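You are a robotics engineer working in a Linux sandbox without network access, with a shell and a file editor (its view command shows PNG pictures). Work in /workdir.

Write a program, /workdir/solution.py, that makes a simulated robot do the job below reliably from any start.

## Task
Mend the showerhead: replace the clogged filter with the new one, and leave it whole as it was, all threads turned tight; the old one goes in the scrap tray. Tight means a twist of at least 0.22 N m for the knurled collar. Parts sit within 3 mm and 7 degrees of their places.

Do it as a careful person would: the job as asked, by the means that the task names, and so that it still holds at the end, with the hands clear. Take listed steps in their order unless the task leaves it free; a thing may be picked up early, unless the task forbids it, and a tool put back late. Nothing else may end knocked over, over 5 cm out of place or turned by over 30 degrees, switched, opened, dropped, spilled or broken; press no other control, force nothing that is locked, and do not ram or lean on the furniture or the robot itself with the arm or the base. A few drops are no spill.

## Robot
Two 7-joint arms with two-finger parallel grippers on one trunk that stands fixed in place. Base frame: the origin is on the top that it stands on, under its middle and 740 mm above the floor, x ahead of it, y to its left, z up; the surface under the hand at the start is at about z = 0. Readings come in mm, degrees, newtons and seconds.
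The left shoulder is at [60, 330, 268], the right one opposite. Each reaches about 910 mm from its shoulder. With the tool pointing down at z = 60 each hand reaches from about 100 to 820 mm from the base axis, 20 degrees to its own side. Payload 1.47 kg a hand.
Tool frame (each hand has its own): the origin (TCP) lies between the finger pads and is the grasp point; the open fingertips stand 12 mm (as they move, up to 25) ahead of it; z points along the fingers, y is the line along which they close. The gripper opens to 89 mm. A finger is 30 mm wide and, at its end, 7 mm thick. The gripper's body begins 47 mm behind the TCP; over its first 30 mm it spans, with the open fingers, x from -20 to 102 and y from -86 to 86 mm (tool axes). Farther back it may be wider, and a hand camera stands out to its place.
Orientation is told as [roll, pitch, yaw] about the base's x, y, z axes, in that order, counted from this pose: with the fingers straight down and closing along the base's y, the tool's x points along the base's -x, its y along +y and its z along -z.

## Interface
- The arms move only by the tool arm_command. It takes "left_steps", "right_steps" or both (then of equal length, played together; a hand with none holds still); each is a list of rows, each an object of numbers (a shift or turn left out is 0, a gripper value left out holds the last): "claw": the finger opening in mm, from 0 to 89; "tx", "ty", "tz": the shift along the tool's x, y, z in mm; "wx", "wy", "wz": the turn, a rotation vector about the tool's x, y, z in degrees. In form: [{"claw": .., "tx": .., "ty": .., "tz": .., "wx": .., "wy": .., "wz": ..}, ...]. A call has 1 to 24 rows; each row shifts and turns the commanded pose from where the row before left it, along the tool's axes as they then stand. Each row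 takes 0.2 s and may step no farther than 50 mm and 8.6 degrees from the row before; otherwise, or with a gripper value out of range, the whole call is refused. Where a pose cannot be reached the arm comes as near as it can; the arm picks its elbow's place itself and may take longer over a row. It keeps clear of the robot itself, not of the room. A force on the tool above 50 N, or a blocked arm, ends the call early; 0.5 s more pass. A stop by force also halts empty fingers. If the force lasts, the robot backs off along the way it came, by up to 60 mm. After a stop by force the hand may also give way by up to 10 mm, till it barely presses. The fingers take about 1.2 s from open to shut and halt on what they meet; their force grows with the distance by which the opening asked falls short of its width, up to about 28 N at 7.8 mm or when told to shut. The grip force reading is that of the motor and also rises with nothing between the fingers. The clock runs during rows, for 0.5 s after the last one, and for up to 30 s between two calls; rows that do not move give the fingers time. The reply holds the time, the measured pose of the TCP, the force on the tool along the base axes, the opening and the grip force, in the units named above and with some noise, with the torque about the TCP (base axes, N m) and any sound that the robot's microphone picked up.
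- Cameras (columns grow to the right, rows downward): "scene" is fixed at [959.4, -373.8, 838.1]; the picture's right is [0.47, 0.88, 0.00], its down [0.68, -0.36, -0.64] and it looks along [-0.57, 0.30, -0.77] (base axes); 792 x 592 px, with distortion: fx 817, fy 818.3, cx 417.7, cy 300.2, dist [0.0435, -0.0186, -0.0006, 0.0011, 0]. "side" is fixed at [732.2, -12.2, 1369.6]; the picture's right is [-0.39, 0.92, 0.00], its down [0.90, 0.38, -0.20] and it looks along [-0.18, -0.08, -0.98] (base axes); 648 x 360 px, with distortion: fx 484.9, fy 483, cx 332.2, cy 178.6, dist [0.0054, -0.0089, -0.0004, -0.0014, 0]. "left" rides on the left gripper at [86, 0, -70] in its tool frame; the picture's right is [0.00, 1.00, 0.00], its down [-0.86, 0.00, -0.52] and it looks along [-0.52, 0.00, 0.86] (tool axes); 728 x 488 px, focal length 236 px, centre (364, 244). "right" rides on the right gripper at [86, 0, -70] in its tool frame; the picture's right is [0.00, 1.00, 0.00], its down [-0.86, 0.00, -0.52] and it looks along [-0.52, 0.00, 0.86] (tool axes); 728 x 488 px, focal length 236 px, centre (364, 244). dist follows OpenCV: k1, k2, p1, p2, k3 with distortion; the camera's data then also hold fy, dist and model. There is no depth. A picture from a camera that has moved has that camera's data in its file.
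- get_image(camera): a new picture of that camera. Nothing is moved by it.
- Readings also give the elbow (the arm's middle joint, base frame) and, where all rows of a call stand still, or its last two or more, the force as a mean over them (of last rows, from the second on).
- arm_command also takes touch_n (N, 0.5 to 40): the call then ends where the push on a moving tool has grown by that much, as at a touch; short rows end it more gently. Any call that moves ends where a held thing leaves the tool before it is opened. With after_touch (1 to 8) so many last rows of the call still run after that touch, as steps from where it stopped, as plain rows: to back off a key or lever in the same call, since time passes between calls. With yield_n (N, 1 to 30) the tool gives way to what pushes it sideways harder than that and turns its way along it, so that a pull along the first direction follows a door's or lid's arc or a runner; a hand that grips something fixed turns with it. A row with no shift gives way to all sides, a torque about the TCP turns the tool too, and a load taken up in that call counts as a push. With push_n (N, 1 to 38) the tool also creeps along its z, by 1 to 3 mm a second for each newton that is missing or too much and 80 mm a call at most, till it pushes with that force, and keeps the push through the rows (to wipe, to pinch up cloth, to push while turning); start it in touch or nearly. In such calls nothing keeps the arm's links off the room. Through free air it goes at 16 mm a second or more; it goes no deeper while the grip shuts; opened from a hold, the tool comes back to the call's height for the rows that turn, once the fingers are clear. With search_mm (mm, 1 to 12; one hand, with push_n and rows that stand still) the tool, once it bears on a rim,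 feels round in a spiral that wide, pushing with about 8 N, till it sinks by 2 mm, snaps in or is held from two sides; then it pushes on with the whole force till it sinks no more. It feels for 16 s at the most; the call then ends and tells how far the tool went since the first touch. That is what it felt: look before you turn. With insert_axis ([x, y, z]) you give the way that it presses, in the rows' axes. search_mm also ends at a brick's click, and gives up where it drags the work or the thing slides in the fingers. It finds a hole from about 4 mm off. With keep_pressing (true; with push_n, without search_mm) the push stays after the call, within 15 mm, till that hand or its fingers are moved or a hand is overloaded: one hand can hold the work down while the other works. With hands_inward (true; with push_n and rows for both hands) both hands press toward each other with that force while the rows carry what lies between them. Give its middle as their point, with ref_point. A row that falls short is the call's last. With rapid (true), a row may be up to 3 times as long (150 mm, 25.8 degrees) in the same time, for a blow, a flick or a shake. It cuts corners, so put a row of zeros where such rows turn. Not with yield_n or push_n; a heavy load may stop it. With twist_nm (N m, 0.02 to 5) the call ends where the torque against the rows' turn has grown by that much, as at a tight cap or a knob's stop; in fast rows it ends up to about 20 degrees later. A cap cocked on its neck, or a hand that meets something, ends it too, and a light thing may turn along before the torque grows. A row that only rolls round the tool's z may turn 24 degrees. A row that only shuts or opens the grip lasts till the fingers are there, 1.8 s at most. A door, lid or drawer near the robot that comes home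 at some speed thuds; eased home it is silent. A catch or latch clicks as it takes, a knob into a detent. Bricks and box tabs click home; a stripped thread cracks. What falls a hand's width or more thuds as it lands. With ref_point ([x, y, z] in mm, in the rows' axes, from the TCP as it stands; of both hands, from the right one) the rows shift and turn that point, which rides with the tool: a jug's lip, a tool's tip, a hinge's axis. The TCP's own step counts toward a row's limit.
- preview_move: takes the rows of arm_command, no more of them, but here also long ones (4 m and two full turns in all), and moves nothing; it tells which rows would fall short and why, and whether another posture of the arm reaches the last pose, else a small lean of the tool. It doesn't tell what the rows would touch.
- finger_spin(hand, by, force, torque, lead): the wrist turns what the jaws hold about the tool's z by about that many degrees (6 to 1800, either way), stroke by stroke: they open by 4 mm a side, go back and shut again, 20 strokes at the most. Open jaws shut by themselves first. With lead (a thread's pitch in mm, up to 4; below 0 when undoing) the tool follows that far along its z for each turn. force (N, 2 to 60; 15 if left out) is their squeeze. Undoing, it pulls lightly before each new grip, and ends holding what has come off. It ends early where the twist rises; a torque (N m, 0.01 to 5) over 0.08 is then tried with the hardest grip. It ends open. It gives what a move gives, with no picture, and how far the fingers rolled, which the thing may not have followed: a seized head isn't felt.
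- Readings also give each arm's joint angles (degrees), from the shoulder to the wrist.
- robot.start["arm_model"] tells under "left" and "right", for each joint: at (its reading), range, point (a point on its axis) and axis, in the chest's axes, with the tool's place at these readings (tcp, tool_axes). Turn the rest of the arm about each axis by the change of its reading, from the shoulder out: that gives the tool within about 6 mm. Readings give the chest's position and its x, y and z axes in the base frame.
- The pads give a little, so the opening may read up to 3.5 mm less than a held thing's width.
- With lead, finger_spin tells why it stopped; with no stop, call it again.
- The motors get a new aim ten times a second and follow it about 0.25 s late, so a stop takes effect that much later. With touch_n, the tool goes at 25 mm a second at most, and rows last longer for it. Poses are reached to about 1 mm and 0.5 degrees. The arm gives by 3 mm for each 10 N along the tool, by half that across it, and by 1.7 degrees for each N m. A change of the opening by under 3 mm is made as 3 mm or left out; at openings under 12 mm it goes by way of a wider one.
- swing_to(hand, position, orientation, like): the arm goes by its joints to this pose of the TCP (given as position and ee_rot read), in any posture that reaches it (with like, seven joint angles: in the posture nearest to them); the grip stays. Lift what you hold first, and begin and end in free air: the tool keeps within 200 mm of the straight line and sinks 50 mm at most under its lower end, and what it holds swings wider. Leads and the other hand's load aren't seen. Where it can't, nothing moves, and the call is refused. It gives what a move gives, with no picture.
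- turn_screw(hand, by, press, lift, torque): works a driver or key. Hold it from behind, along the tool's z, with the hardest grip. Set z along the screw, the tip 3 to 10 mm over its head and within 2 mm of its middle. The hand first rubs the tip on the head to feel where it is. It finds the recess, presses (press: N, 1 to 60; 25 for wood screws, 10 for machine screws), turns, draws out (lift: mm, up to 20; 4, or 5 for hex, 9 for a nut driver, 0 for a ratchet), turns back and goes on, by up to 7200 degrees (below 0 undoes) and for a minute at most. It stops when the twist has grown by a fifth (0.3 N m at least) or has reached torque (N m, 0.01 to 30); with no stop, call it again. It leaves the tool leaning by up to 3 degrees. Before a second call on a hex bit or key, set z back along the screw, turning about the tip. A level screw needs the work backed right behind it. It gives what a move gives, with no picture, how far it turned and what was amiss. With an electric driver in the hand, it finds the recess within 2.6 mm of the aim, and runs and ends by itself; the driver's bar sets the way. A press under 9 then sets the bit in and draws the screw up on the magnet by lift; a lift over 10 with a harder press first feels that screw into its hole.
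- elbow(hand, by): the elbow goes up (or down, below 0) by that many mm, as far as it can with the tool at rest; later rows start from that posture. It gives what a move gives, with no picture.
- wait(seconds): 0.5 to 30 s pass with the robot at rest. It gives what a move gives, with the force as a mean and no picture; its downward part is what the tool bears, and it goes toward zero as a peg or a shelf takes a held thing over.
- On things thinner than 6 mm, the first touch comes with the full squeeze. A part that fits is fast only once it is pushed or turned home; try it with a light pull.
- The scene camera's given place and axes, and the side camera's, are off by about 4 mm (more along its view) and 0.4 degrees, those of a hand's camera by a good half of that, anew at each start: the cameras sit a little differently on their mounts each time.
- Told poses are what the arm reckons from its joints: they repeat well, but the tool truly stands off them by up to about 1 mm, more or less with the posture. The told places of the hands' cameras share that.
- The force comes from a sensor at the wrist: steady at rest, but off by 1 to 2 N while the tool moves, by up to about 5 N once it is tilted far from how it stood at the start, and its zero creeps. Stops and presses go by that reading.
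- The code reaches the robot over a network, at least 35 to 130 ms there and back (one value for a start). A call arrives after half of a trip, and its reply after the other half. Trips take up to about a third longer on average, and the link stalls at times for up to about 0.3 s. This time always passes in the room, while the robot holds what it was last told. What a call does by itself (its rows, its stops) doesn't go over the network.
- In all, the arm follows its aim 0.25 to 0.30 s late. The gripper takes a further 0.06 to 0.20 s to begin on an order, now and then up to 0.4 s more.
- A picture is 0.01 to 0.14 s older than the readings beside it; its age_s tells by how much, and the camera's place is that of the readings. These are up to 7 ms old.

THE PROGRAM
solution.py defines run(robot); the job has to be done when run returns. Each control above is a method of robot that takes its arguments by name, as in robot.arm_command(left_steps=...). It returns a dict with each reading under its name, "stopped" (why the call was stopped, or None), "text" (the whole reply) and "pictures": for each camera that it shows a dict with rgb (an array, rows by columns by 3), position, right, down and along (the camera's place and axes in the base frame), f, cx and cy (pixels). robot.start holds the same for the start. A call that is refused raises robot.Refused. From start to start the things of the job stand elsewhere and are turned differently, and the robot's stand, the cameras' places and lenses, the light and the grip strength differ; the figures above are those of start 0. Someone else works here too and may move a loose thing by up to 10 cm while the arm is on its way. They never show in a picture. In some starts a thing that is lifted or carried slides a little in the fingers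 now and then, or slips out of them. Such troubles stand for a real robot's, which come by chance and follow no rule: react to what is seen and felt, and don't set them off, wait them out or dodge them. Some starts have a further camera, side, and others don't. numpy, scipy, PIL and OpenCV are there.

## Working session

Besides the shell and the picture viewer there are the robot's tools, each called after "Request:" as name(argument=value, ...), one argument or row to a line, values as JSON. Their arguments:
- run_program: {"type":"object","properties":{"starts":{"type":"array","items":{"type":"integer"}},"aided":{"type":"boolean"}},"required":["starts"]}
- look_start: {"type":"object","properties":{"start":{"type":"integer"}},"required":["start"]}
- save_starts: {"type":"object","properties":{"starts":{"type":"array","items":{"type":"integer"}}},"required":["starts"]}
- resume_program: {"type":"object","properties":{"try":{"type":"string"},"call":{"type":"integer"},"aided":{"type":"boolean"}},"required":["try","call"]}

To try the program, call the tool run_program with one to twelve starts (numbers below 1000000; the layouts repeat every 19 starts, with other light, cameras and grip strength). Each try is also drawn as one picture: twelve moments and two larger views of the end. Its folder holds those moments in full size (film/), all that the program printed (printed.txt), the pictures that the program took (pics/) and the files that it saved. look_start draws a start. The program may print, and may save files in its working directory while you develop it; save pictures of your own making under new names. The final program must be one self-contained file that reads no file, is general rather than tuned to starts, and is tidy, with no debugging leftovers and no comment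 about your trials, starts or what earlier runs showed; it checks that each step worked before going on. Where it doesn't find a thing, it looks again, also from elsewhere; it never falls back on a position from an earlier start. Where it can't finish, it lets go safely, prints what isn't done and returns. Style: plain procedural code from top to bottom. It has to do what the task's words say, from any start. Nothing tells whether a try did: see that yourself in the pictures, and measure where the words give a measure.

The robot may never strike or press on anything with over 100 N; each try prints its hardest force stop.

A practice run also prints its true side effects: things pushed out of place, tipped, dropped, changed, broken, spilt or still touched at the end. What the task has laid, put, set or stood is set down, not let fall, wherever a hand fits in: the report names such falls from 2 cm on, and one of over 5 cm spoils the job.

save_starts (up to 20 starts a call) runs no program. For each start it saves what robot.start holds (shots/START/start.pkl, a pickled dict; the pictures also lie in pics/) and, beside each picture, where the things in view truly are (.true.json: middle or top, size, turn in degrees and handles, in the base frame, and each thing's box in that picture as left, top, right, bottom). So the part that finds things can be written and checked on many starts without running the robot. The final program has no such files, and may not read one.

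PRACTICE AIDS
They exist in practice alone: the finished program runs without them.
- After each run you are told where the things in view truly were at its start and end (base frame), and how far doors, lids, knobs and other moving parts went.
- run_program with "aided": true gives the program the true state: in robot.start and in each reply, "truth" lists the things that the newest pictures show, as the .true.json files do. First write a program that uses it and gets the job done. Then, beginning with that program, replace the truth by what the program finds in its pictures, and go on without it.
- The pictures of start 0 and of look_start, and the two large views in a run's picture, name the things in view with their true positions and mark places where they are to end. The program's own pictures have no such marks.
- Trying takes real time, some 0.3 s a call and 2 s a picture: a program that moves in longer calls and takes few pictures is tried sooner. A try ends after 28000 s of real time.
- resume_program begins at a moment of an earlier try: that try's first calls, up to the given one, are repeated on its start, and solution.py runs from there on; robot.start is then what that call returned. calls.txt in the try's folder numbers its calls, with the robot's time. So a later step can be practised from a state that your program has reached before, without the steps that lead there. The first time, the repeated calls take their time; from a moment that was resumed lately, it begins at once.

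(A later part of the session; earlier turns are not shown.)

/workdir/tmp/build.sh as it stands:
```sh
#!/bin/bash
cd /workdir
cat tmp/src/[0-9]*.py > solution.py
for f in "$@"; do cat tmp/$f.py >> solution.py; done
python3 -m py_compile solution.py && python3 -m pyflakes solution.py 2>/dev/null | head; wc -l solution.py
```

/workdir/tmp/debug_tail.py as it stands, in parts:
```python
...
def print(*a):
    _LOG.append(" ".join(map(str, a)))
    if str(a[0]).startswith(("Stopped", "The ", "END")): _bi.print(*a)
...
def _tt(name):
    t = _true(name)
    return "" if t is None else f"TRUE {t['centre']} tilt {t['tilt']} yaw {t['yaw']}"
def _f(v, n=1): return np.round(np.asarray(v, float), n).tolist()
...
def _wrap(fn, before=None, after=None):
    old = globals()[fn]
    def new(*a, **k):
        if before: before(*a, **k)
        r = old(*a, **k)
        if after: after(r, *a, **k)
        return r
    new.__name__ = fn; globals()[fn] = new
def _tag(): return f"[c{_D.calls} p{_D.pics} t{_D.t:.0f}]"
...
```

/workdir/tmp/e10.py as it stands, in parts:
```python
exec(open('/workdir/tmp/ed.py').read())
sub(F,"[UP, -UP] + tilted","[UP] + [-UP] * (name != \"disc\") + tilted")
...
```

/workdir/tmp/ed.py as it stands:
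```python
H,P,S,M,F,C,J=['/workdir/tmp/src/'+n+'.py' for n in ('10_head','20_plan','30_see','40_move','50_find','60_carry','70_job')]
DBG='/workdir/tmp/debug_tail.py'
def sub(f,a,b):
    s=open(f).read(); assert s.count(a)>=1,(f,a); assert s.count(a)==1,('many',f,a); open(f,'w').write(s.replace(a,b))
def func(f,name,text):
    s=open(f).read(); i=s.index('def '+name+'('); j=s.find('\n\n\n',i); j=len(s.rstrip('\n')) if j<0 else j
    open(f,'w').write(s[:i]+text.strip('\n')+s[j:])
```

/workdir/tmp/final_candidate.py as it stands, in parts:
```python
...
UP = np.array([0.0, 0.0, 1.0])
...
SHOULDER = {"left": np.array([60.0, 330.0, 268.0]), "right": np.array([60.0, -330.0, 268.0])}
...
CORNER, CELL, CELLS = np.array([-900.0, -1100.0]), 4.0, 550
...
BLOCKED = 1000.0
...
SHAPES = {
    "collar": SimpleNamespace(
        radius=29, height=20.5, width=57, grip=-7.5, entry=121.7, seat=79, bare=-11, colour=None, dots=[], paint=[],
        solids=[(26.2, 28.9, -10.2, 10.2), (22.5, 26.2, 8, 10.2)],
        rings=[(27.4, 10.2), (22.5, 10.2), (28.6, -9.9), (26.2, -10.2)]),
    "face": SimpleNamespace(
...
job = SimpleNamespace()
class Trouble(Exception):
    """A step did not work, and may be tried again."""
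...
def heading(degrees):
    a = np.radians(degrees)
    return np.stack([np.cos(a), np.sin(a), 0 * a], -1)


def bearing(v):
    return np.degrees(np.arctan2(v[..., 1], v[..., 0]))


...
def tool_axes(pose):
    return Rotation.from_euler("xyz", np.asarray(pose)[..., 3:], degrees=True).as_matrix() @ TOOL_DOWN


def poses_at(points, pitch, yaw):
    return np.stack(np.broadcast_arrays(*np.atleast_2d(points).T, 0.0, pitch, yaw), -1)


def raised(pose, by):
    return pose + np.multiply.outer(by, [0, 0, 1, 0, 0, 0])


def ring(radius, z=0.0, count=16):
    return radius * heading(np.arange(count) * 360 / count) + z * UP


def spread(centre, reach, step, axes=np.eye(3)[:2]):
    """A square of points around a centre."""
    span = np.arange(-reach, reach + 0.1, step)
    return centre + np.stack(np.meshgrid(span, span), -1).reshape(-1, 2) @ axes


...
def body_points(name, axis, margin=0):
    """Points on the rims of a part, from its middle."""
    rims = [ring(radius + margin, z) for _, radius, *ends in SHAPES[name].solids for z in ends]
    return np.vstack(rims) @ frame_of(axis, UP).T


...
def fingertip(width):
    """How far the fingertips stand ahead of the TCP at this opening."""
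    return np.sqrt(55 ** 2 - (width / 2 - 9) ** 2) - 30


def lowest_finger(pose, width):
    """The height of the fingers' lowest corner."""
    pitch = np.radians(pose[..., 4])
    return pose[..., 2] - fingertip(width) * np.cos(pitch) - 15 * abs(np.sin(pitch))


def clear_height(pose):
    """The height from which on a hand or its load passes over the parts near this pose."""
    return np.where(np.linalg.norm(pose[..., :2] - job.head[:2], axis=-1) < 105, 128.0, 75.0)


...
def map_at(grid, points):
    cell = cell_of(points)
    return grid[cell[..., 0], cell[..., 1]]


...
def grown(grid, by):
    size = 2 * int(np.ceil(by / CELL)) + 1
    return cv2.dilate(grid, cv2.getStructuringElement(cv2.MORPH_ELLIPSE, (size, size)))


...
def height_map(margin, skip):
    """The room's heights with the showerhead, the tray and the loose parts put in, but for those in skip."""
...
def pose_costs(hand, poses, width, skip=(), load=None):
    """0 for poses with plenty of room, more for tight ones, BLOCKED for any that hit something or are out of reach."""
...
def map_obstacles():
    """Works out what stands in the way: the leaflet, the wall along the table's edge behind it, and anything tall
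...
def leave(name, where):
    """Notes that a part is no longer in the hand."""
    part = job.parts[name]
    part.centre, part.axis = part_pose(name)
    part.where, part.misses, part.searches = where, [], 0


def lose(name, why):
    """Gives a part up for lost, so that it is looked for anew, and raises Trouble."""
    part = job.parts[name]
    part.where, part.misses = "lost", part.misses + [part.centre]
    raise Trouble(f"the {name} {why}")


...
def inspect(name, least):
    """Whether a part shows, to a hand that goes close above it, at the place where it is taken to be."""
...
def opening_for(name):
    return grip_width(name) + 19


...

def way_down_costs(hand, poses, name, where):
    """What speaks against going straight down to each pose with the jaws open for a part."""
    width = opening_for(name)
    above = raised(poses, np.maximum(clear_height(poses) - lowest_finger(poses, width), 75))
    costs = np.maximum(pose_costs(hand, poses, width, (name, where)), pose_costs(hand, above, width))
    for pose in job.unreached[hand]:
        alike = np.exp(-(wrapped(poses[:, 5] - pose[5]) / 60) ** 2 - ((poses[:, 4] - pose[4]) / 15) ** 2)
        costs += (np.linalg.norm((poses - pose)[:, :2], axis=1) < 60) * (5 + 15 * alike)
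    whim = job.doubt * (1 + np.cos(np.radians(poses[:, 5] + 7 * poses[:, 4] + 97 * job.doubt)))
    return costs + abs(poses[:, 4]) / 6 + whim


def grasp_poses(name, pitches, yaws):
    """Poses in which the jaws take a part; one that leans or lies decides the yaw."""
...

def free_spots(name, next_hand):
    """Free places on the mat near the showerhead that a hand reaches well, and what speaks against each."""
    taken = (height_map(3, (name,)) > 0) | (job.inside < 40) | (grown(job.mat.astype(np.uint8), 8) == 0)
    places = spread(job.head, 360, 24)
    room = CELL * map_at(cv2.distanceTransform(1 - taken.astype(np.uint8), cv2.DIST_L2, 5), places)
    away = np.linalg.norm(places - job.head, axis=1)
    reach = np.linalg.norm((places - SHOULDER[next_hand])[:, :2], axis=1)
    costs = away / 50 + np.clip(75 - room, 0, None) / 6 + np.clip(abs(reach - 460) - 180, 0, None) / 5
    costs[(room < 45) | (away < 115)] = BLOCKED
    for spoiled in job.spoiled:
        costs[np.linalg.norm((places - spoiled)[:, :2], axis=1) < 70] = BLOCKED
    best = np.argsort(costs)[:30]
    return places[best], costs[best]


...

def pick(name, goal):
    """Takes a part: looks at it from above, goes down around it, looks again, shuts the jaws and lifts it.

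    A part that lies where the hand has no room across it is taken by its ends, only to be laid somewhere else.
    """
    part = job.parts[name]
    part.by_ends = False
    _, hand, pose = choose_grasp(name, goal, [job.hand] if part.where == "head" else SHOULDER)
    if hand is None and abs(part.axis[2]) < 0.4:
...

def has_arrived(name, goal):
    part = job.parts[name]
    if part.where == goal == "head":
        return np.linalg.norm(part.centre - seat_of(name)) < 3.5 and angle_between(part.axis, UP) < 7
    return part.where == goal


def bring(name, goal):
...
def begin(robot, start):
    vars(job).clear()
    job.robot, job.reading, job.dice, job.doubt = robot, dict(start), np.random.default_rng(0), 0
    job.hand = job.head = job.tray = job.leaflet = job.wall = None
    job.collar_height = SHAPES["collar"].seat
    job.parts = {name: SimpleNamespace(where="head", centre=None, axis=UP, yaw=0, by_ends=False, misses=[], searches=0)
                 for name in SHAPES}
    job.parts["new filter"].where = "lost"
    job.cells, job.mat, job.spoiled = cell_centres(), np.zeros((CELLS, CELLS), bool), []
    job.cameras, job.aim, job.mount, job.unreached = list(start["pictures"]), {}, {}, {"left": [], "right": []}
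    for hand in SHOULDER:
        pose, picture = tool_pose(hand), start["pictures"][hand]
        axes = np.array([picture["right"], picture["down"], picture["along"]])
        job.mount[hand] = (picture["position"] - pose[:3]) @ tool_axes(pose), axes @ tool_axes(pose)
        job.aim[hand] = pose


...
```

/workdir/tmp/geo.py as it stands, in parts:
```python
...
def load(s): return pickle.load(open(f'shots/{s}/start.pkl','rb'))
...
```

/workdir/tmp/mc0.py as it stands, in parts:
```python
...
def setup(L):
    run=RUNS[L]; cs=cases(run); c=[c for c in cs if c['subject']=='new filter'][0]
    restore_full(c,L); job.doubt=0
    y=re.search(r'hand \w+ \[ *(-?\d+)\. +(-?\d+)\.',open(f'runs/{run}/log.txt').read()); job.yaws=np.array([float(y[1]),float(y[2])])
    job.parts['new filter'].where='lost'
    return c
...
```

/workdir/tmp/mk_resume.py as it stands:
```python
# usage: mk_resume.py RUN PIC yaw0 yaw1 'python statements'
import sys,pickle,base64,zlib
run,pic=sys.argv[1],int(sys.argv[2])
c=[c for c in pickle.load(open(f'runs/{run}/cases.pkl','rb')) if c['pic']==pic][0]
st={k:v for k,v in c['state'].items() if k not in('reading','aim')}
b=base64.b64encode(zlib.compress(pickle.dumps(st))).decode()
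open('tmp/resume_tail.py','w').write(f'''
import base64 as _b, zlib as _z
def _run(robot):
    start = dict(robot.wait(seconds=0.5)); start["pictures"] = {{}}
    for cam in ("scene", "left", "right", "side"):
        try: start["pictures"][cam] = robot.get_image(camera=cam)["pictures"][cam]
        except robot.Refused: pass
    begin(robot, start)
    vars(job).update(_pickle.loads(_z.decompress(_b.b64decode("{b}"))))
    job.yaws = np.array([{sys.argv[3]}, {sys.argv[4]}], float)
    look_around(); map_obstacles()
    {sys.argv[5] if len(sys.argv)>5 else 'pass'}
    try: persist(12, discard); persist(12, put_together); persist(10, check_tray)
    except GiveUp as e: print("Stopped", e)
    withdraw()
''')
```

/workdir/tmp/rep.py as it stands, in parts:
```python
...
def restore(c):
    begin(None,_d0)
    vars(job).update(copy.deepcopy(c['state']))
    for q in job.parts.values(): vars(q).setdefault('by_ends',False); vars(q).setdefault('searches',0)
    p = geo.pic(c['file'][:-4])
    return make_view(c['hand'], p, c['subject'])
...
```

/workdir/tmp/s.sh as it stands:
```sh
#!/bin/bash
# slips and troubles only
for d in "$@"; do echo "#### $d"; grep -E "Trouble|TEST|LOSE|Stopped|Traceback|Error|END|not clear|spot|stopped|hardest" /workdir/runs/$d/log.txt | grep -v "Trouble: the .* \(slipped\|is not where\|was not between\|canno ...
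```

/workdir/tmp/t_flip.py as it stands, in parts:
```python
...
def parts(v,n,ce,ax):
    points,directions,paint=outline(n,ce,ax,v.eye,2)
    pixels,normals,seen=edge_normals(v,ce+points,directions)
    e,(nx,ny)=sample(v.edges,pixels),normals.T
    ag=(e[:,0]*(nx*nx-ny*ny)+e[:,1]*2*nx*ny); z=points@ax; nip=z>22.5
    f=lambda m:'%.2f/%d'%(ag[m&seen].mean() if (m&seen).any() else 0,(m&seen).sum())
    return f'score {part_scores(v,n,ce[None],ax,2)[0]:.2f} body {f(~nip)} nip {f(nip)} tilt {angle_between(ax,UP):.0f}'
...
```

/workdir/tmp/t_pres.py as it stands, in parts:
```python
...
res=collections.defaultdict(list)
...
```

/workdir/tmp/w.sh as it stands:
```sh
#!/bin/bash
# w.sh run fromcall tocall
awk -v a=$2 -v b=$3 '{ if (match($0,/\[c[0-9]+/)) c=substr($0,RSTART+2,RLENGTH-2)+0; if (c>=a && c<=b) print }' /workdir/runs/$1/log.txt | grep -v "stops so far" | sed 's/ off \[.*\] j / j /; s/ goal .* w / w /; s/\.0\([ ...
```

```bash
cd /workdir; python3 - <<'E'
exec(open('/workdir/tmp/ed.py').read())
sub(C,'''def way_down_costs(hand, poses, name, where):
    """What speaks against going straight down to each pose with the jaws open for a part."""
    width = opening_for(name)
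''','''def way_down_costs(hand, poses, name, where, width=None):
    """What speaks against going straight down to each pose with the jaws open for a part."""
    width = width or opening_for(name)
''')
sub(C,'''def free_spots(name, next_hand):
    """Free places on the mat near the showerhead that a hand reaches well, and what speaks against each."""
    taken = (height_map(3, (name,)) > 0) | (job.inside < 40) | (grown(job.mat.astype(np.uint8), 8) == 0)
    places = spread(job.head, 360, 24)
    room = CELL * map_at(cv2.distanceTransform(1 - taken.astype(np.uint8), cv2.DIST_L2, 5), places)
''','''def room_at(places, name):
    """How much free mat there is for a part around each place."""
    taken = (height_map(3, (name,)) > 0) | (job.inside < 40) | (grown(job.mat.astype(np.uint8), 8) == 0)
    return CELL * map_at(cv2.distanceTransform(1 - taken.astype(np.uint8), cv2.DIST_L2, 5), places)


def free_spots(name, next_hand):
    """Free places on the mat near the showerhead that a hand reaches well, and what speaks against each."""
    places = spread(job.head, 360, 24)
    room = room_at(places, name)
''')
sub(C,'''def pick(name, goal):''','''def loose_grips(name, opening):
    """Poses of any yaw and pitch in which jaws of this opening just go around a part and get some hold of it."""
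    part, points = job.parts[name], body_points(name, job.parts[name].axis)
    yaws, pitches, along = job.dice.uniform((0, -55, -1), (360, 75, 1), (2000, 3)).T
    along *= np.maximum((heading(yaws) @ points.T).max(1) - 10, 0)
    poses = poses_at(part.centre + along[:, None] * heading(yaws), pitches, yaws)
    corner = np.c_[-15 * np.clip(pitches / 45, -1, 1), 0 * yaws, 0 * yaws + fingertip(opening)]
    poses[:, :3] -= (tool_axes(poses) @ corner[..., None])[..., 0]
    poses[:, 2] += part.centre[2] + max(-7, points[:, 2].min() + 1) - lowest_finger(poses, opening)
    return poses[abs(opening - 16 - np.ptp(heading(yaws + 90) @ points.T, axis=1)) < 7]


def pull_out(name):
    """Slides a part that cannot be taken where it lies out into the open. False if no hand gets at it."""
    part, shape, options = job.parts[name], SHAPES[name], [(BLOCKED,)]
    shifts, stages = np.vstack([ring(30), ring(60), ring(100)]), np.linspace(0, 1, 5)
    room = room_at(part.centre + shifts[:, None] * stages[:, None], name)
    gains = np.minimum(room[:, -1], 90) * (room.min(1) >= min(room[0, 0], shape.radius)) - room[0, 0]
    useful = [i for i in np.argsort(-gains)[:12] if gains[i] > 5]
    for hand, opening in product(SHOULDER, (48, 60, 72, 84)):
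        poses = loose_grips(name, opening)
        costs = way_down_costs(hand, poses, name, part.where, opening) if len(poses) else np.zeros(0)
        poses = poses[[i for i in np.argsort(costs)[:25] if costs[i] < BLOCKED]]
        for i in useful if len(poses) else ():
            paths = poses[:, None] + np.outer(stages, np.r_[shifts[i], 0, 0, 0])
            costs = way_down_costs(hand, np.vstack(paths), name, part.where, opening).reshape(len(poses), -1).max(1)
            if costs.min() < BLOCKED:
                options.append((costs.min() - gains[i] / 3, hand, opening, paths[costs.argmin()]))
    if len(options) == 1:
        return False
    _, hand, opening, (pose, *_, end) = min(options, key=lambda option: option[0])
    set_jaws(hand, opening)
    travel(hand, raised(pose, max(clear_height(pose) - lowest_finger(pose, opening), 40)), pose)
    if move(hand, pose, step=5, touch_n=5):
        move(hand, raised(job.aim[hand], 1))
    gripped = set_jaws(hand, 0) > min(shape.width, shape.height) - 6
    if gripped:
        move(hand, raised(job.aim[hand], 3), raised(end, 3), end, step=5, touch_n=10)
        part.centre = part.centre + (job.aim[hand] - pose)[:3]
    set_jaws(hand, opening)
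    rise(hand)
    return gripped and inspect(name, 0.4)


def pick(name, goal):''')
sub(C,'''        map_obstacles()
        lose(name, "cannot be taken where it seems to be")
''','''        map_obstacles()
        if part.misses and part.where != "head" and pull_out(name):
            raise Trouble(f"the {name} lay too cramped to be taken")
        lose(name, "cannot be taken where it seems to be")
''')
sub(C,'''def has_arrived(name, goal):
    part = job.parts[name]
''','''def has_arrived(name, goal):
    """Whether a part is at its goal. One that has fallen into the tray is still to be set down there properly."""
    part = job.parts[name]
''')
sub(C,'''    return part.where == goal

''','''    return part.where == goal and not (goal == "tray" and part.fell)

''')
sub(M,'''    part.where, part.misses, part.searches = where, [], 0
''','''    part.where, part.misses, part.searches, part.fell = where, [], 0, where == "lost"
''')
sub(J,'''    job.parts = {name: SimpleNamespace(where="head", centre=None, axis=UP, yaw=0, by_ends=False, misses=[], searches=0)
                 for name in SHAPES}
''','''    job.parts = {name: SimpleNamespace(where="head", centre=None, axis=UP, yaw=0, by_ends=False, fell=False, misses=[],
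                                       searches=0) for name in SHAPES}
''')
E
sed -i "s/vars(q).setdefault('searches',0)/vars(q).setdefault('searches',0); vars(q).setdefault('fell',False)/" tmp/rep.py
sed -i 's/^    job.yaws = np.array/    for q in job.parts.values(): vars(q).setdefault("fell", False)\n    job.yaws = np.array/' tmp/mk_resume.py
cat >> tmp/debug_tail.py <<'E'
_wrap("pull_out", lambda n: print("   spot PULL", _tag(), n, _f(job.parts[n].centre), _f(job.parts[n].axis, 2)), lambda r, n: print("   spot PULLED", _tag(), r, _f(job.parts[n].centre), _f(job.parts[n].axis, 2), _tt(n)))
E
cat > tmp/mc3.py <<'E'
exec(open('/workdir/tmp/mc0.py').read())
k=int(sys.argv[1]); bad=pickle.load(open(f'tmp/bad{k}.pkl','rb')); last=None; res=[]
extra={0:[(0,'face',np.array([406.8,-10.7,15.2]),-UP),(18,'new filter',np.array([143,-3.6,17.5]),heading(180))],1:[(11,'new filter',np.array([74,-40,17.5]),heading(-10))]}[k]
log=[]
set_jaws=lambda h,o: 40
def travel(h,g,t=None): job.aim[h]=g; log.append(h)
def move(h,*c,**k): job.aim[h]=c[-1]; log.append(c[-1].round().astype(int).tolist()); return False
rise=lambda h:None; inspect=lambda n,l:True
def graspable(name):
    p=job.parts[name]
    for p.by_ends in (False,True)[:1+(abs(p.axis[2])<.4)]:
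        for hand in SHOULDER:
            poses=np.vstack([grasp_poses(name,pitch,np.arange(0,360,15. if abs(p.axis[2])>.9 else 180)) for pitch in (0,15,-15,30,-30,45,-40,55)])
            if way_down_costs(hand,poses,name,'table').min()<BLOCKED: return True
    return False
for L,name,c,ax in extra+bad:
    if L!=last: setup(L); last=L
    p=job.parts[name]; keep=copy.deepcopy(p); p.where,p.centre,p.axis='table',c,ax; log.clear(); t=time.time(); n=0
    while n<3 and not (n and graspable(name)) and pull_out(name): n+=1
    ok=graspable(name); res.append((name,ok,n))
    if len(res)<=len(extra) or not ok: print(L,name,c.round(),round(float(bearing(ax))),ok,n,p.centre.round(),log[:3],round(time.time()-t,1),flush=True)
    job.parts[name]=keep
for name in('new filter','face','collar','disc'):
    R=np.array([r[1:] for r in res if r[0]==name]); print(name,len(R),R[:,0].sum(),np.bincount(R[R[:,0]>0,1]))
E
(timeout 570 python3 tmp/mc3.py 0 > tmp/mc_0.txt 2>&1 &  timeout 570 python3 tmp/mc3.py 1 > tmp/mc_1.txt 2>&1; wait); cat tmp/mc_0.txt tmp/mc_1.txt | cut -c1-150
```

```text
0 face [407. -11.  15.] -180 True 1 [499. -49.  15.] ['left', [410, 0, 30, 0, 2, 71], [503, -39, 30, 0, 2, 71]] 2.2
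18 new filter [143.  -4.  18.] 180 True 1 [ 143. -104.   18.] ['left', [152, 3, 31, 0, -11, 36], [152, -97, 31, 0, -11, 36]] 2.1
0 new filter [  64. -260.   17.] -26 False 0 [  64. -260.   17.] [] 0.6
4 new filter [122. 265.  17.] 70 False 0 [122. 265.  17.] [] 1.0
4 new filter [31. 63. 17.] -60 False 0 [31. 63. 17.] [] 1.4
6 new filter [-11. 279.  17.] -152 False 0 [-11. 279.  17.] [] 0.6
6 collar [ 71. -39.  10.] 0 False 0 [ 71. -39.  10.] [] 0.7
6 collar [-48.  59.  10.] 0 False 0 [-48.  59.  10.] [] 0.5
6 disc [ 70. -12.   4.] 0 False 0 [ 70. -12.   4.] [] 0.7
6 disc [100. -43.   4.] 0 False 0 [100. -43.   4.] [] 0.7
8 face [  58. -234.   15.] 0 False 0 [  58. -234.   15.] [] 0.5
8 collar [  55. -214.   10.] 0 False 0 [  55. -214.   10.] [] 0.7
8 disc [  81. -422.    4.] 0 False 0 [  81. -422.    4.] [] 0.3
8 disc [ 137. -380.    4.] 0 False 0 [ 137. -380.    4.] [] 0.4
10 face [589. 100.  15.] 0 False 0 [589. 100.  15.] [] 1.3
12 new filter [121. 373.  17.] -87 False 0 [121. 373.  17.] [] 0.6
12 new filter [ 45. 253.  17.] -116 False 0 [ 45. 253.  17.] [] 0.6
12 collar [ 87. 239.  10.] 0 False 0 [ 87. 239.  10.] [] 0.3
14 new filter [  87. -256.   17.] -68 False 0 [  87. -256.   17.] [] 0.6
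14 new filter [139. 342.  17.] -154 False 0 [139. 342.  17.] [] 0.9
16 new filter [737. 127.  17.] 12 False 0 [737. 127.  17.] [] 1.5
16 new filter [861.   3.  17.] 129 False 0 [861.   3.  17.] [] 0.6
18 new filter [474. -11.  17.] 165 False 0 [474. -11.  17.] [] 1.2
18 disc [372.  -9.   4.] 0 False 0 [372.  -9.   4.] [] 0.8
new filter 57 46 [ 0 44  2]
face 6 4 [0 4]
collar 4 0 []
disc 11 6 [0 6]
11 new filter [ 74. -40.  18.] -10 False 0 [ 74. -40.  18.] [] 3.1
1 new filter [ 115. -278.   17.] -90 False 0 [ 115. -278.   17.] [] 0.6
1 new filter [ 112. -262.   17.] -122 False 0 [ 112. -262.   17.] [] 0.6
1 collar [  40. -250.   10.] 0 False 0 [  40. -250.   10.] [] 0.3
3 disc [ 42. 253.   4.] 0 False 0 [ 42. 253.   4.] [] 0.4
7 new filter [669. 177.  17.] -98 False 0 [669. 177.  17.] [] 1.2
11 new filter [ 61. -42.  17.] -81 False 0 [ 61. -42.  17.] [] 1.8
11 new filter [ 29. 257.  17.] -142 False 0 [ 29. 257.  17.] [] 0.6
11 new filter [-10. 281.  17.] -160 False 0 [-10. 281.  17.] [] 0.7
13 new filter [ 103. -266.   17.] -72 False 0 [ 103. -266.   17.] [] 0.6
13 disc [415.  41.   4.] 0 False 0 [415.  41.   4.] [] 0.7
17 new filter [103. 264.  17.] 163 False 0 [103. 264.  17.] [] 0.7
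17 new filter [ 23. 265.  17.] -177 False 0 [ 23. 265.  17.] [] 0.6
17 new filter [-101.   38.   17.] -47 False 0 [-101.   38.   17.] [] 0.7
17 new filter [118.  23.  17.] 38 False 0 [118.  23.  17.] [] 1.3
17 face [166. 233.  15.] 0 False 0 [166. 233.  15.] [] 0.7
17 face [84. 30. 15.] 0 False 0 [84. 30. 15.] [] 1.0
new filter 49 37 [ 0 36  1]
face 3 1 [0 1]
collar 3 2 [0 2]
disc 2 0 []
```

```bash
cd /workdir; cat > tmp/mc4.py <<'E'
exec(open('/workdir/tmp/mc0.py').read())
setup(11); name='new filter'; part=job.parts[name]; shape=SHAPES[name]
print(job.head,job.tray,{n:(p.where,p.centre.round()) for n,p in job.parts.items()})
part.where,part.centre,part.axis='table',np.array([74,-40,17.5]),heading(-10)
shifts, stages = np.vstack([ring(30), ring(60), ring(100)]), np.linspace(0, 1, 5)
room = room_at(part.centre + shifts[:, None] * stages[:, None], name)
gains = np.minimum(room[:, -1], 90) * (room.min(1) >= min(room[0, 0], shape.radius)) - room[0, 0]
for i in np.argsort(-gains)[:12]: print(shifts[i].round(),room[i].round(),gains[i].round())
for hand, opening in product(SHOULDER, (48, 60, 72, 84)):
    poses = loose_grips(name, opening); a=pose_costs(hand,poses,opening,(name,'table')); c=way_down_costs(hand, poses, name, part.where, opening)
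    print(hand,opening,len(poses),(a<BLOCKED).sum(),(c<BLOCKED).sum(),poses[a<BLOCKED][:3].round().tolist())
E
python3 tmp/mc4.py
```

```text
[2.24945209e+02 2.05219876e-01 0.00000000e+00] [  86.  -166.    57.5] {'collar': ('table', array([321., -97.,  10.])), 'face': ('table', array([ 225., -193.,   15.])), 'disc': ('table', array([ 368., -192.,    5.])), 'old filter': ('tray', array([  97., -150.,   34.])), 'new filter': ('lost', array([318.,  70.,  30.]))}
[60.  0.  0.] [ 4. 11. 26. 42. 54.] 50.0
[71. 71.  0.] [ 4. 12. 34. 56. 52.] 48.0
[55. 23.  0.] [ 4.  9. 20. 36. 50.] 46.0
[ 92. -38.   0.] [ 4. 22. 40. 46. 49.] 45.0
[38. 92.  0.] [ 4.  9. 20. 32. 46.] 42.0
[-71. -71.   0.] [ 4. 24. 34. 43. 46.] 42.0
[42. 42.  0.] [ 4.  4. 17. 29. 44.] 40.0
[ 55. -23.   0.] [ 4. 14. 28. 41. 41.] 37.0
[-42. -42.   0.] [ 4. 20. 28. 34. 38.] 34.0
[-92. -38.   0.] [ 4. 16. 17. 20. 33.] 29.0
[100.   0.   0.] [ 4. 22. 46. 53. 32.] 28.0
[  0. 100.   0.] [ 4.  4.  4.  9. 30.] 26.0
left 48 116 2 2 [[94.0, -44.0, 37.0, 0.0, -21.0, 170.0], [92.0, -44.0, 36.0, 0.0, -15.0, 166.0]]
left 60 405 1 1 [[84.0, -46.0, 36.0, 0.0, -40.0, 150.0]]
left 72 1116 10 10 [[78.0, -46.0, 33.0, 0.0, -25.0, 124.0], [80.0, -46.0, 34.0, 0.0, 34.0, 317.0], [83.0, -52.0, 34.0, 0.0, 36.0, 308.0]]
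left 84 967 1 1 [[79.0, -48.0, 29.0, 0.0, -20.0, 125.0]]
right 48 106 2 2 [[93.0, -45.0, 38.0, 0.0, -32.0, 167.0], [91.0, -43.0, 37.0, 0.0, -16.0, 171.0]]
right 60 410 0 0 []
right 72 1149 3 3 [[86.0, -52.0, 33.0, 0.0, -21.0, 136.0], [82.0, -49.0, 32.0, 0.0, -16.0, 132.0], [75.0, -40.0, 34.0, 0.0, 35.0, 324.0]]
right 84 1032 0 0 []
```

```bash
cd /workdir; python3 - <<'E'
exec(open('/workdir/tmp/ed.py').read())
s=open(C).read()
a=s.index('def pull_out(name):'); b=s.index('    set_jaws(hand, opening)\n    travel(hand, raised(pose, max(clear_height(pose) - lowest_finger(pose, opening), 40)), pose)\n    if move')
s=s[:a]+'''def choose_slide(name):
    """How best to slide a part toward more room: (hand, opening, first pose, last pose), or None."""
    part, options = job.parts[name], [(BLOCKED / 2, None)]
    ways = np.vstack([ring(30), ring(60), ring(100)])[:, None] * np.linspace(0, 1, 4)[:, None]
    room = room_at(part.centre + ways, name)
    gains = np.minimum(room[:, -1], 90) - room[0, 0]
    useful = (gains > 5) & (room.min(1) >= min(room[0, 0], SHAPES[name].radius))
    for hand, opening in product(SHOULDER, (48, 60, 72, 84)):
        poses = loose_grips(name, opening)
        if len(poses) and useful.any():
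            poses = poses[np.argsort(way_down_costs(hand, poses, name, part.where, opening))[:12]]
            paths = poses[:, None, None] + np.pad(ways[useful], ((0, 0), (0, 0), (0, 3)))
            costs = way_down_costs(hand, paths.reshape(-1, 6), name, part.where, opening).reshape(paths.shape[:-1])
            costs = costs.max(-1) - gains[useful] / 3
            path = paths[np.unravel_index(costs.argmin(), costs.shape)]
            options.append((costs.min(), (hand, opening, path[0], path[-1])))
    return min(options, key=lambda option: option[0])[1]


def pull_out(name):
    """Slides a part that cannot be taken where it lies out into the open. False if that does not work."""
    part, shape, slide = job.parts[name], SHAPES[name], choose_slide(name)
    if slide is None:
        return False
    hand, opening, pose, end = slide
'''+s[b:]
open(C,'w').write(s)
E
sed -i "s/    job.parts\['new filter'\].where='lost'/    job.parts['new filter'].where='lost'; job.parts['old filter'].where='lost'/" tmp/mc0.py
(timeout 570 python3 tmp/mc3.py 0 > tmp/mc_0.txt 2>&1 &  timeout 570 python3 tmp/mc3.py 1 > tmp/mc_1.txt 2>&1; wait); cat tmp/mc_0.txt tmp/mc_1.txt | grep -v "False 0" | cut -c1-150; grep -h "False 0" tmp/mc_?.txt | grep filter | cut -c1-42 | tr -s ' ' | tr '\n' ';'
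```

```text
0 face [407. -11.  15.] -180 True 1 [499. -49.  15.] ['left', [410, 0, 30, 0, 2, 71], [503, -39, 30, 0, 2, 71]] 1.5
18 new filter [143.  -4.  18.] 180 True 1 [ 143. -104.   18.] ['left', [152, 3, 31, 0, -11, 36], [152, -97, 31, 0, -11, 36]] 2.7
new filter 57 49 [ 0 47  2]
face 6 4 [0 4]
collar 4 1 [0 1]
disc 11 6 [0 6]
11 new filter [ 74. -40.  18.] -10 True 2 [132. -51.  18.] ['left', [92, -44, 36, 0, -15, 166], [120, -56, 36, 0, -15, 166]] 5.1
new filter 49 39 [ 0 37  1  1]
face 3 1 [0 1]
collar 3 2 [0 2]
disc 2 0 []
0 new filter [ 64. -260. 17.] -26 False;4 new filter [225. -37. 17.] 94 False 0 [;6 new filter [-11. 279. 17.] -152 False 0;12 new filter [121. 373. 17.] -87 False 0;12 new filter [ 45. 253. 17.] -116 False ;14 new filter [ 87. -256. 17.] -68 Fals;16 new filter [861. 3. 17.] 129 False 0;18 new filter [474. -11. 17.] 165 False 0;1 new filter [ 115. -278. 17.] -90 False;1 new filter [ 112. -262. 17.] -122 Fals;7 new filter [669. 177. 17.] -98 False 0 ;11 new filter [ 29. 257. 17.] -142 False ;11 new filter [-10. 281. 17.] -160 False ;13 new filter [ 103. -266. 17.] -72 Fals;17 new filter [103. 264. 17.] 163 False 0;17 new filter [ 23. 265. 17.] -177 False ;17 new filter [-101. 38. 17.] -47 Fals;17 new filter [118. 23. 17.] 38 False 0 ;
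```

```bash
cd /workdir; tmp/build.sh debug_tail; for a in "038_start38 255 263" "041_start56 165 173" "038_start52 152 166"; do set -- $a; echo "## $1 $(grep '^   hand' runs/$1/log.txt)"; tmp/w.sh $1 $2 $3 120 | grep -E "sight|TEST|LOSE|grip"; done
```

```text
1864 solution.py
## 038_start38    hand right [160. 280.] [100.0, 340.0]
sight [c255 p52 t463] face right [0.76] table [498.3,21.4,15.1] [0,-0.01,-1] TRUE [498,22,15] tilt 180 yaw 171.0
TEST SLIP [c260 p52 t473] face [390,-66,219] pitch 10 w 0.0
LOSE [c262 p52 t477] face slipped out of the fingers [] [390.5,-65.8,218.7] TRUE [498,22,15] tilt 180 yaw 171.0
## 041_start56    hand right [160. 280.] [100.0, 340.0]
grip  [c166 p30 t322] new filter [0.6,0.6] in hand [-0.9,0,33.8] -0.3 change [-0.2,0,0] -> [365.5,-103.5,158.3] TRUE [36
TEST SLIP [c170 p30 t331] new filter [400,-74,158] pitch -1 w 0.0
LOSE [c172 p30 t335] new filter slipped out of the fingers [] [400.1,-74.3,158.2] TRUE [366,-103,158] tilt 0 yaw 143.0
## 038_start52    hand right [190. 310.] [130.0, 370.0]
grip  [c155 p25 t305] old filter [0.73,0.73] in hand [-1.5,-0.2,33.7] -0.1 change [-1.5,-0.2,0.8] -> [171.8,-131.7,104.3
TEST SLIP [c159 p27 t311] old filter [172,-132,89] pitch 0 w 0.0
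LOSE [c161 p27 t316] old filter slipped out of the fingers [] [171.6,-131.8,89] TRUE [172,-131,105] tilt 0 yaw -87.0
```

Request:
run_program(
  starts=[201],
  aided=true,
)

```text
start 201: the program ran to its end; ended at 657 s after 369 calls; force stops 0; side effects: none; picture: runs/045_start201/film.png
truly, at the start (base frame, mm): new filter middle [319.0, 69.0, 30.0], turned -45.0 degrees; spray face middle [225.0, 0.0, 96.0], turned -90.0 degrees; knurled collar middle [225.0, 0.0, 79.0], turned -90.0 degrees; scrap tray top [88.0, -162.0, 4.0], turned -123.0 degrees; leaflet middle [532.0, 22.0, 133.0], turned -84.0 degrees; tape measure middle [595.0, -280.0, 33.0], turned -3.0 degrees
truly, at the end (base frame, mm): spray face middle [225.0, 0.0, 96.0], turned -96.0 degrees; knurled collar middle [225.0, 0.0, 79.0], turned 20.0 degrees; clogged filter middle [97.0, -154.0, 34.0], turned 10.0 degrees; scrap tray top [88.0, -162.0, 4.0], turned -123.0 degrees; leaflet middle [532.0, 22.0, 133.0], turned -84.0 degrees; tape measure middle [595.0, -280.0, 33.0], turned -3.0 degrees
The collar is tightened with 0.52 N m.
The new filter is in, the showerhead is whole and tight, and the clogged filter is in the scrap tray.
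END [c369 p71 t657] cpu 113
```

```bash
cd /workdir && ls runs | tail -5 && tmp/s.sh 045_start201 | tail -40; cat tmp/build.sh; cat tmp/mk_resume.py; wc -l tmp/src/*
```

```text
044_start208
044_start209
044_start210
044_start211
045_start201
#### 045_start201
spot [c15] new filter 0.58 ([323,69,30],[0,0,1])
LOSE [c169] new filter slipped  [] [315.4,68.9,109.1] TRUE [319,69,30] tilt 0
LOSE [c174] new filter absent [0.13,0.25] [224.9,0.2,74] TRUE [318,70,30] tilt 0
spot [c178] new filter 0.13 ([606,-284,17.5],[1,0,0])
LOSE [c183] new filter absent [0.19,0.42] [224.9,0.2,74] TRUE [318,70,30] tilt 0
spot [c192] new filter 0.59 ([316,65,30],[0,0,1])
LOSE [c211] new filter slipped  [] [317.9,70.9,86.1] TRUE [318,70,30] tilt 0
LOSE [c216] new filter absent [0.09,0.29] [224.9,0.2,74] TRUE [312,73,30] tilt 0
spot [c220] new filter 0.58 ([309,66,30],[0,0,1])
END [c369] cpu 113
#!/bin/bash
cd /workdir
cat tmp/src/[0-9]*.py > solution.py
for f in "$@"; do cat tmp/$f.py >> solution.py; done
python3 -m py_compile solution.py && python3 -m pyflakes solution.py 2>/dev/null | head; wc -l solution.py
# usage: mk_resume.py RUN PIC yaw0 yaw1 'python statements'
import sys,pickle,base64,zlib
run,pic=sys.argv[1],int(sys.argv[2])
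c=[c for c in pickle.load(open(f'runs/{run}/cases.pkl','rb')) if c['pic']==pic][0]
st={k:v for k,v in c['state'].items() if k not in('reading','aim')}
b=base64.b64encode(zlib.compress(pickle.dumps(st))).decode()
open('tmp/resume_tail.py','w').write(f'''
import base64 as _b, zlib as _z
def _run(robot):
    start = dict(robot.wait(seconds=0.5)); start["pictures"] = {{}}
    for cam in ("scene", "left", "right", "side"):
        try: start["pictures"][cam] = robot.get_image(camera=cam)["pictures"][cam]
        except robot.Refused: pass
    begin(robot, start)
    vars(job).update(_pickle.loads(_z.decompress(_b.b64decode("{b}"))))
    for q in job.parts.values(): vars(q).setdefault("fell", False)
    job.yaws = np.array([{sys.argv[3]}, {sys.argv[4]}], float)
    look_around(); map_obstacles()
    {sys.argv[5] if len(sys.argv)>5 else 'pass'}
    try: persist(12, discard); persist(12, put_together); persist(10, check_tray)
    except GiveUp as e: print("Stopped", e)
    withdraw()
''')
  137 tmp/src/10_head.py
  229 tmp/src/20_plan.py
  398 tmp/src/30_see.py
  192 tmp/src/40_move.py
  236 tmp/src/50_find.py
  350 tmp/src/60_carry.py
  222 tmp/src/70_job.py
 1764 total
```

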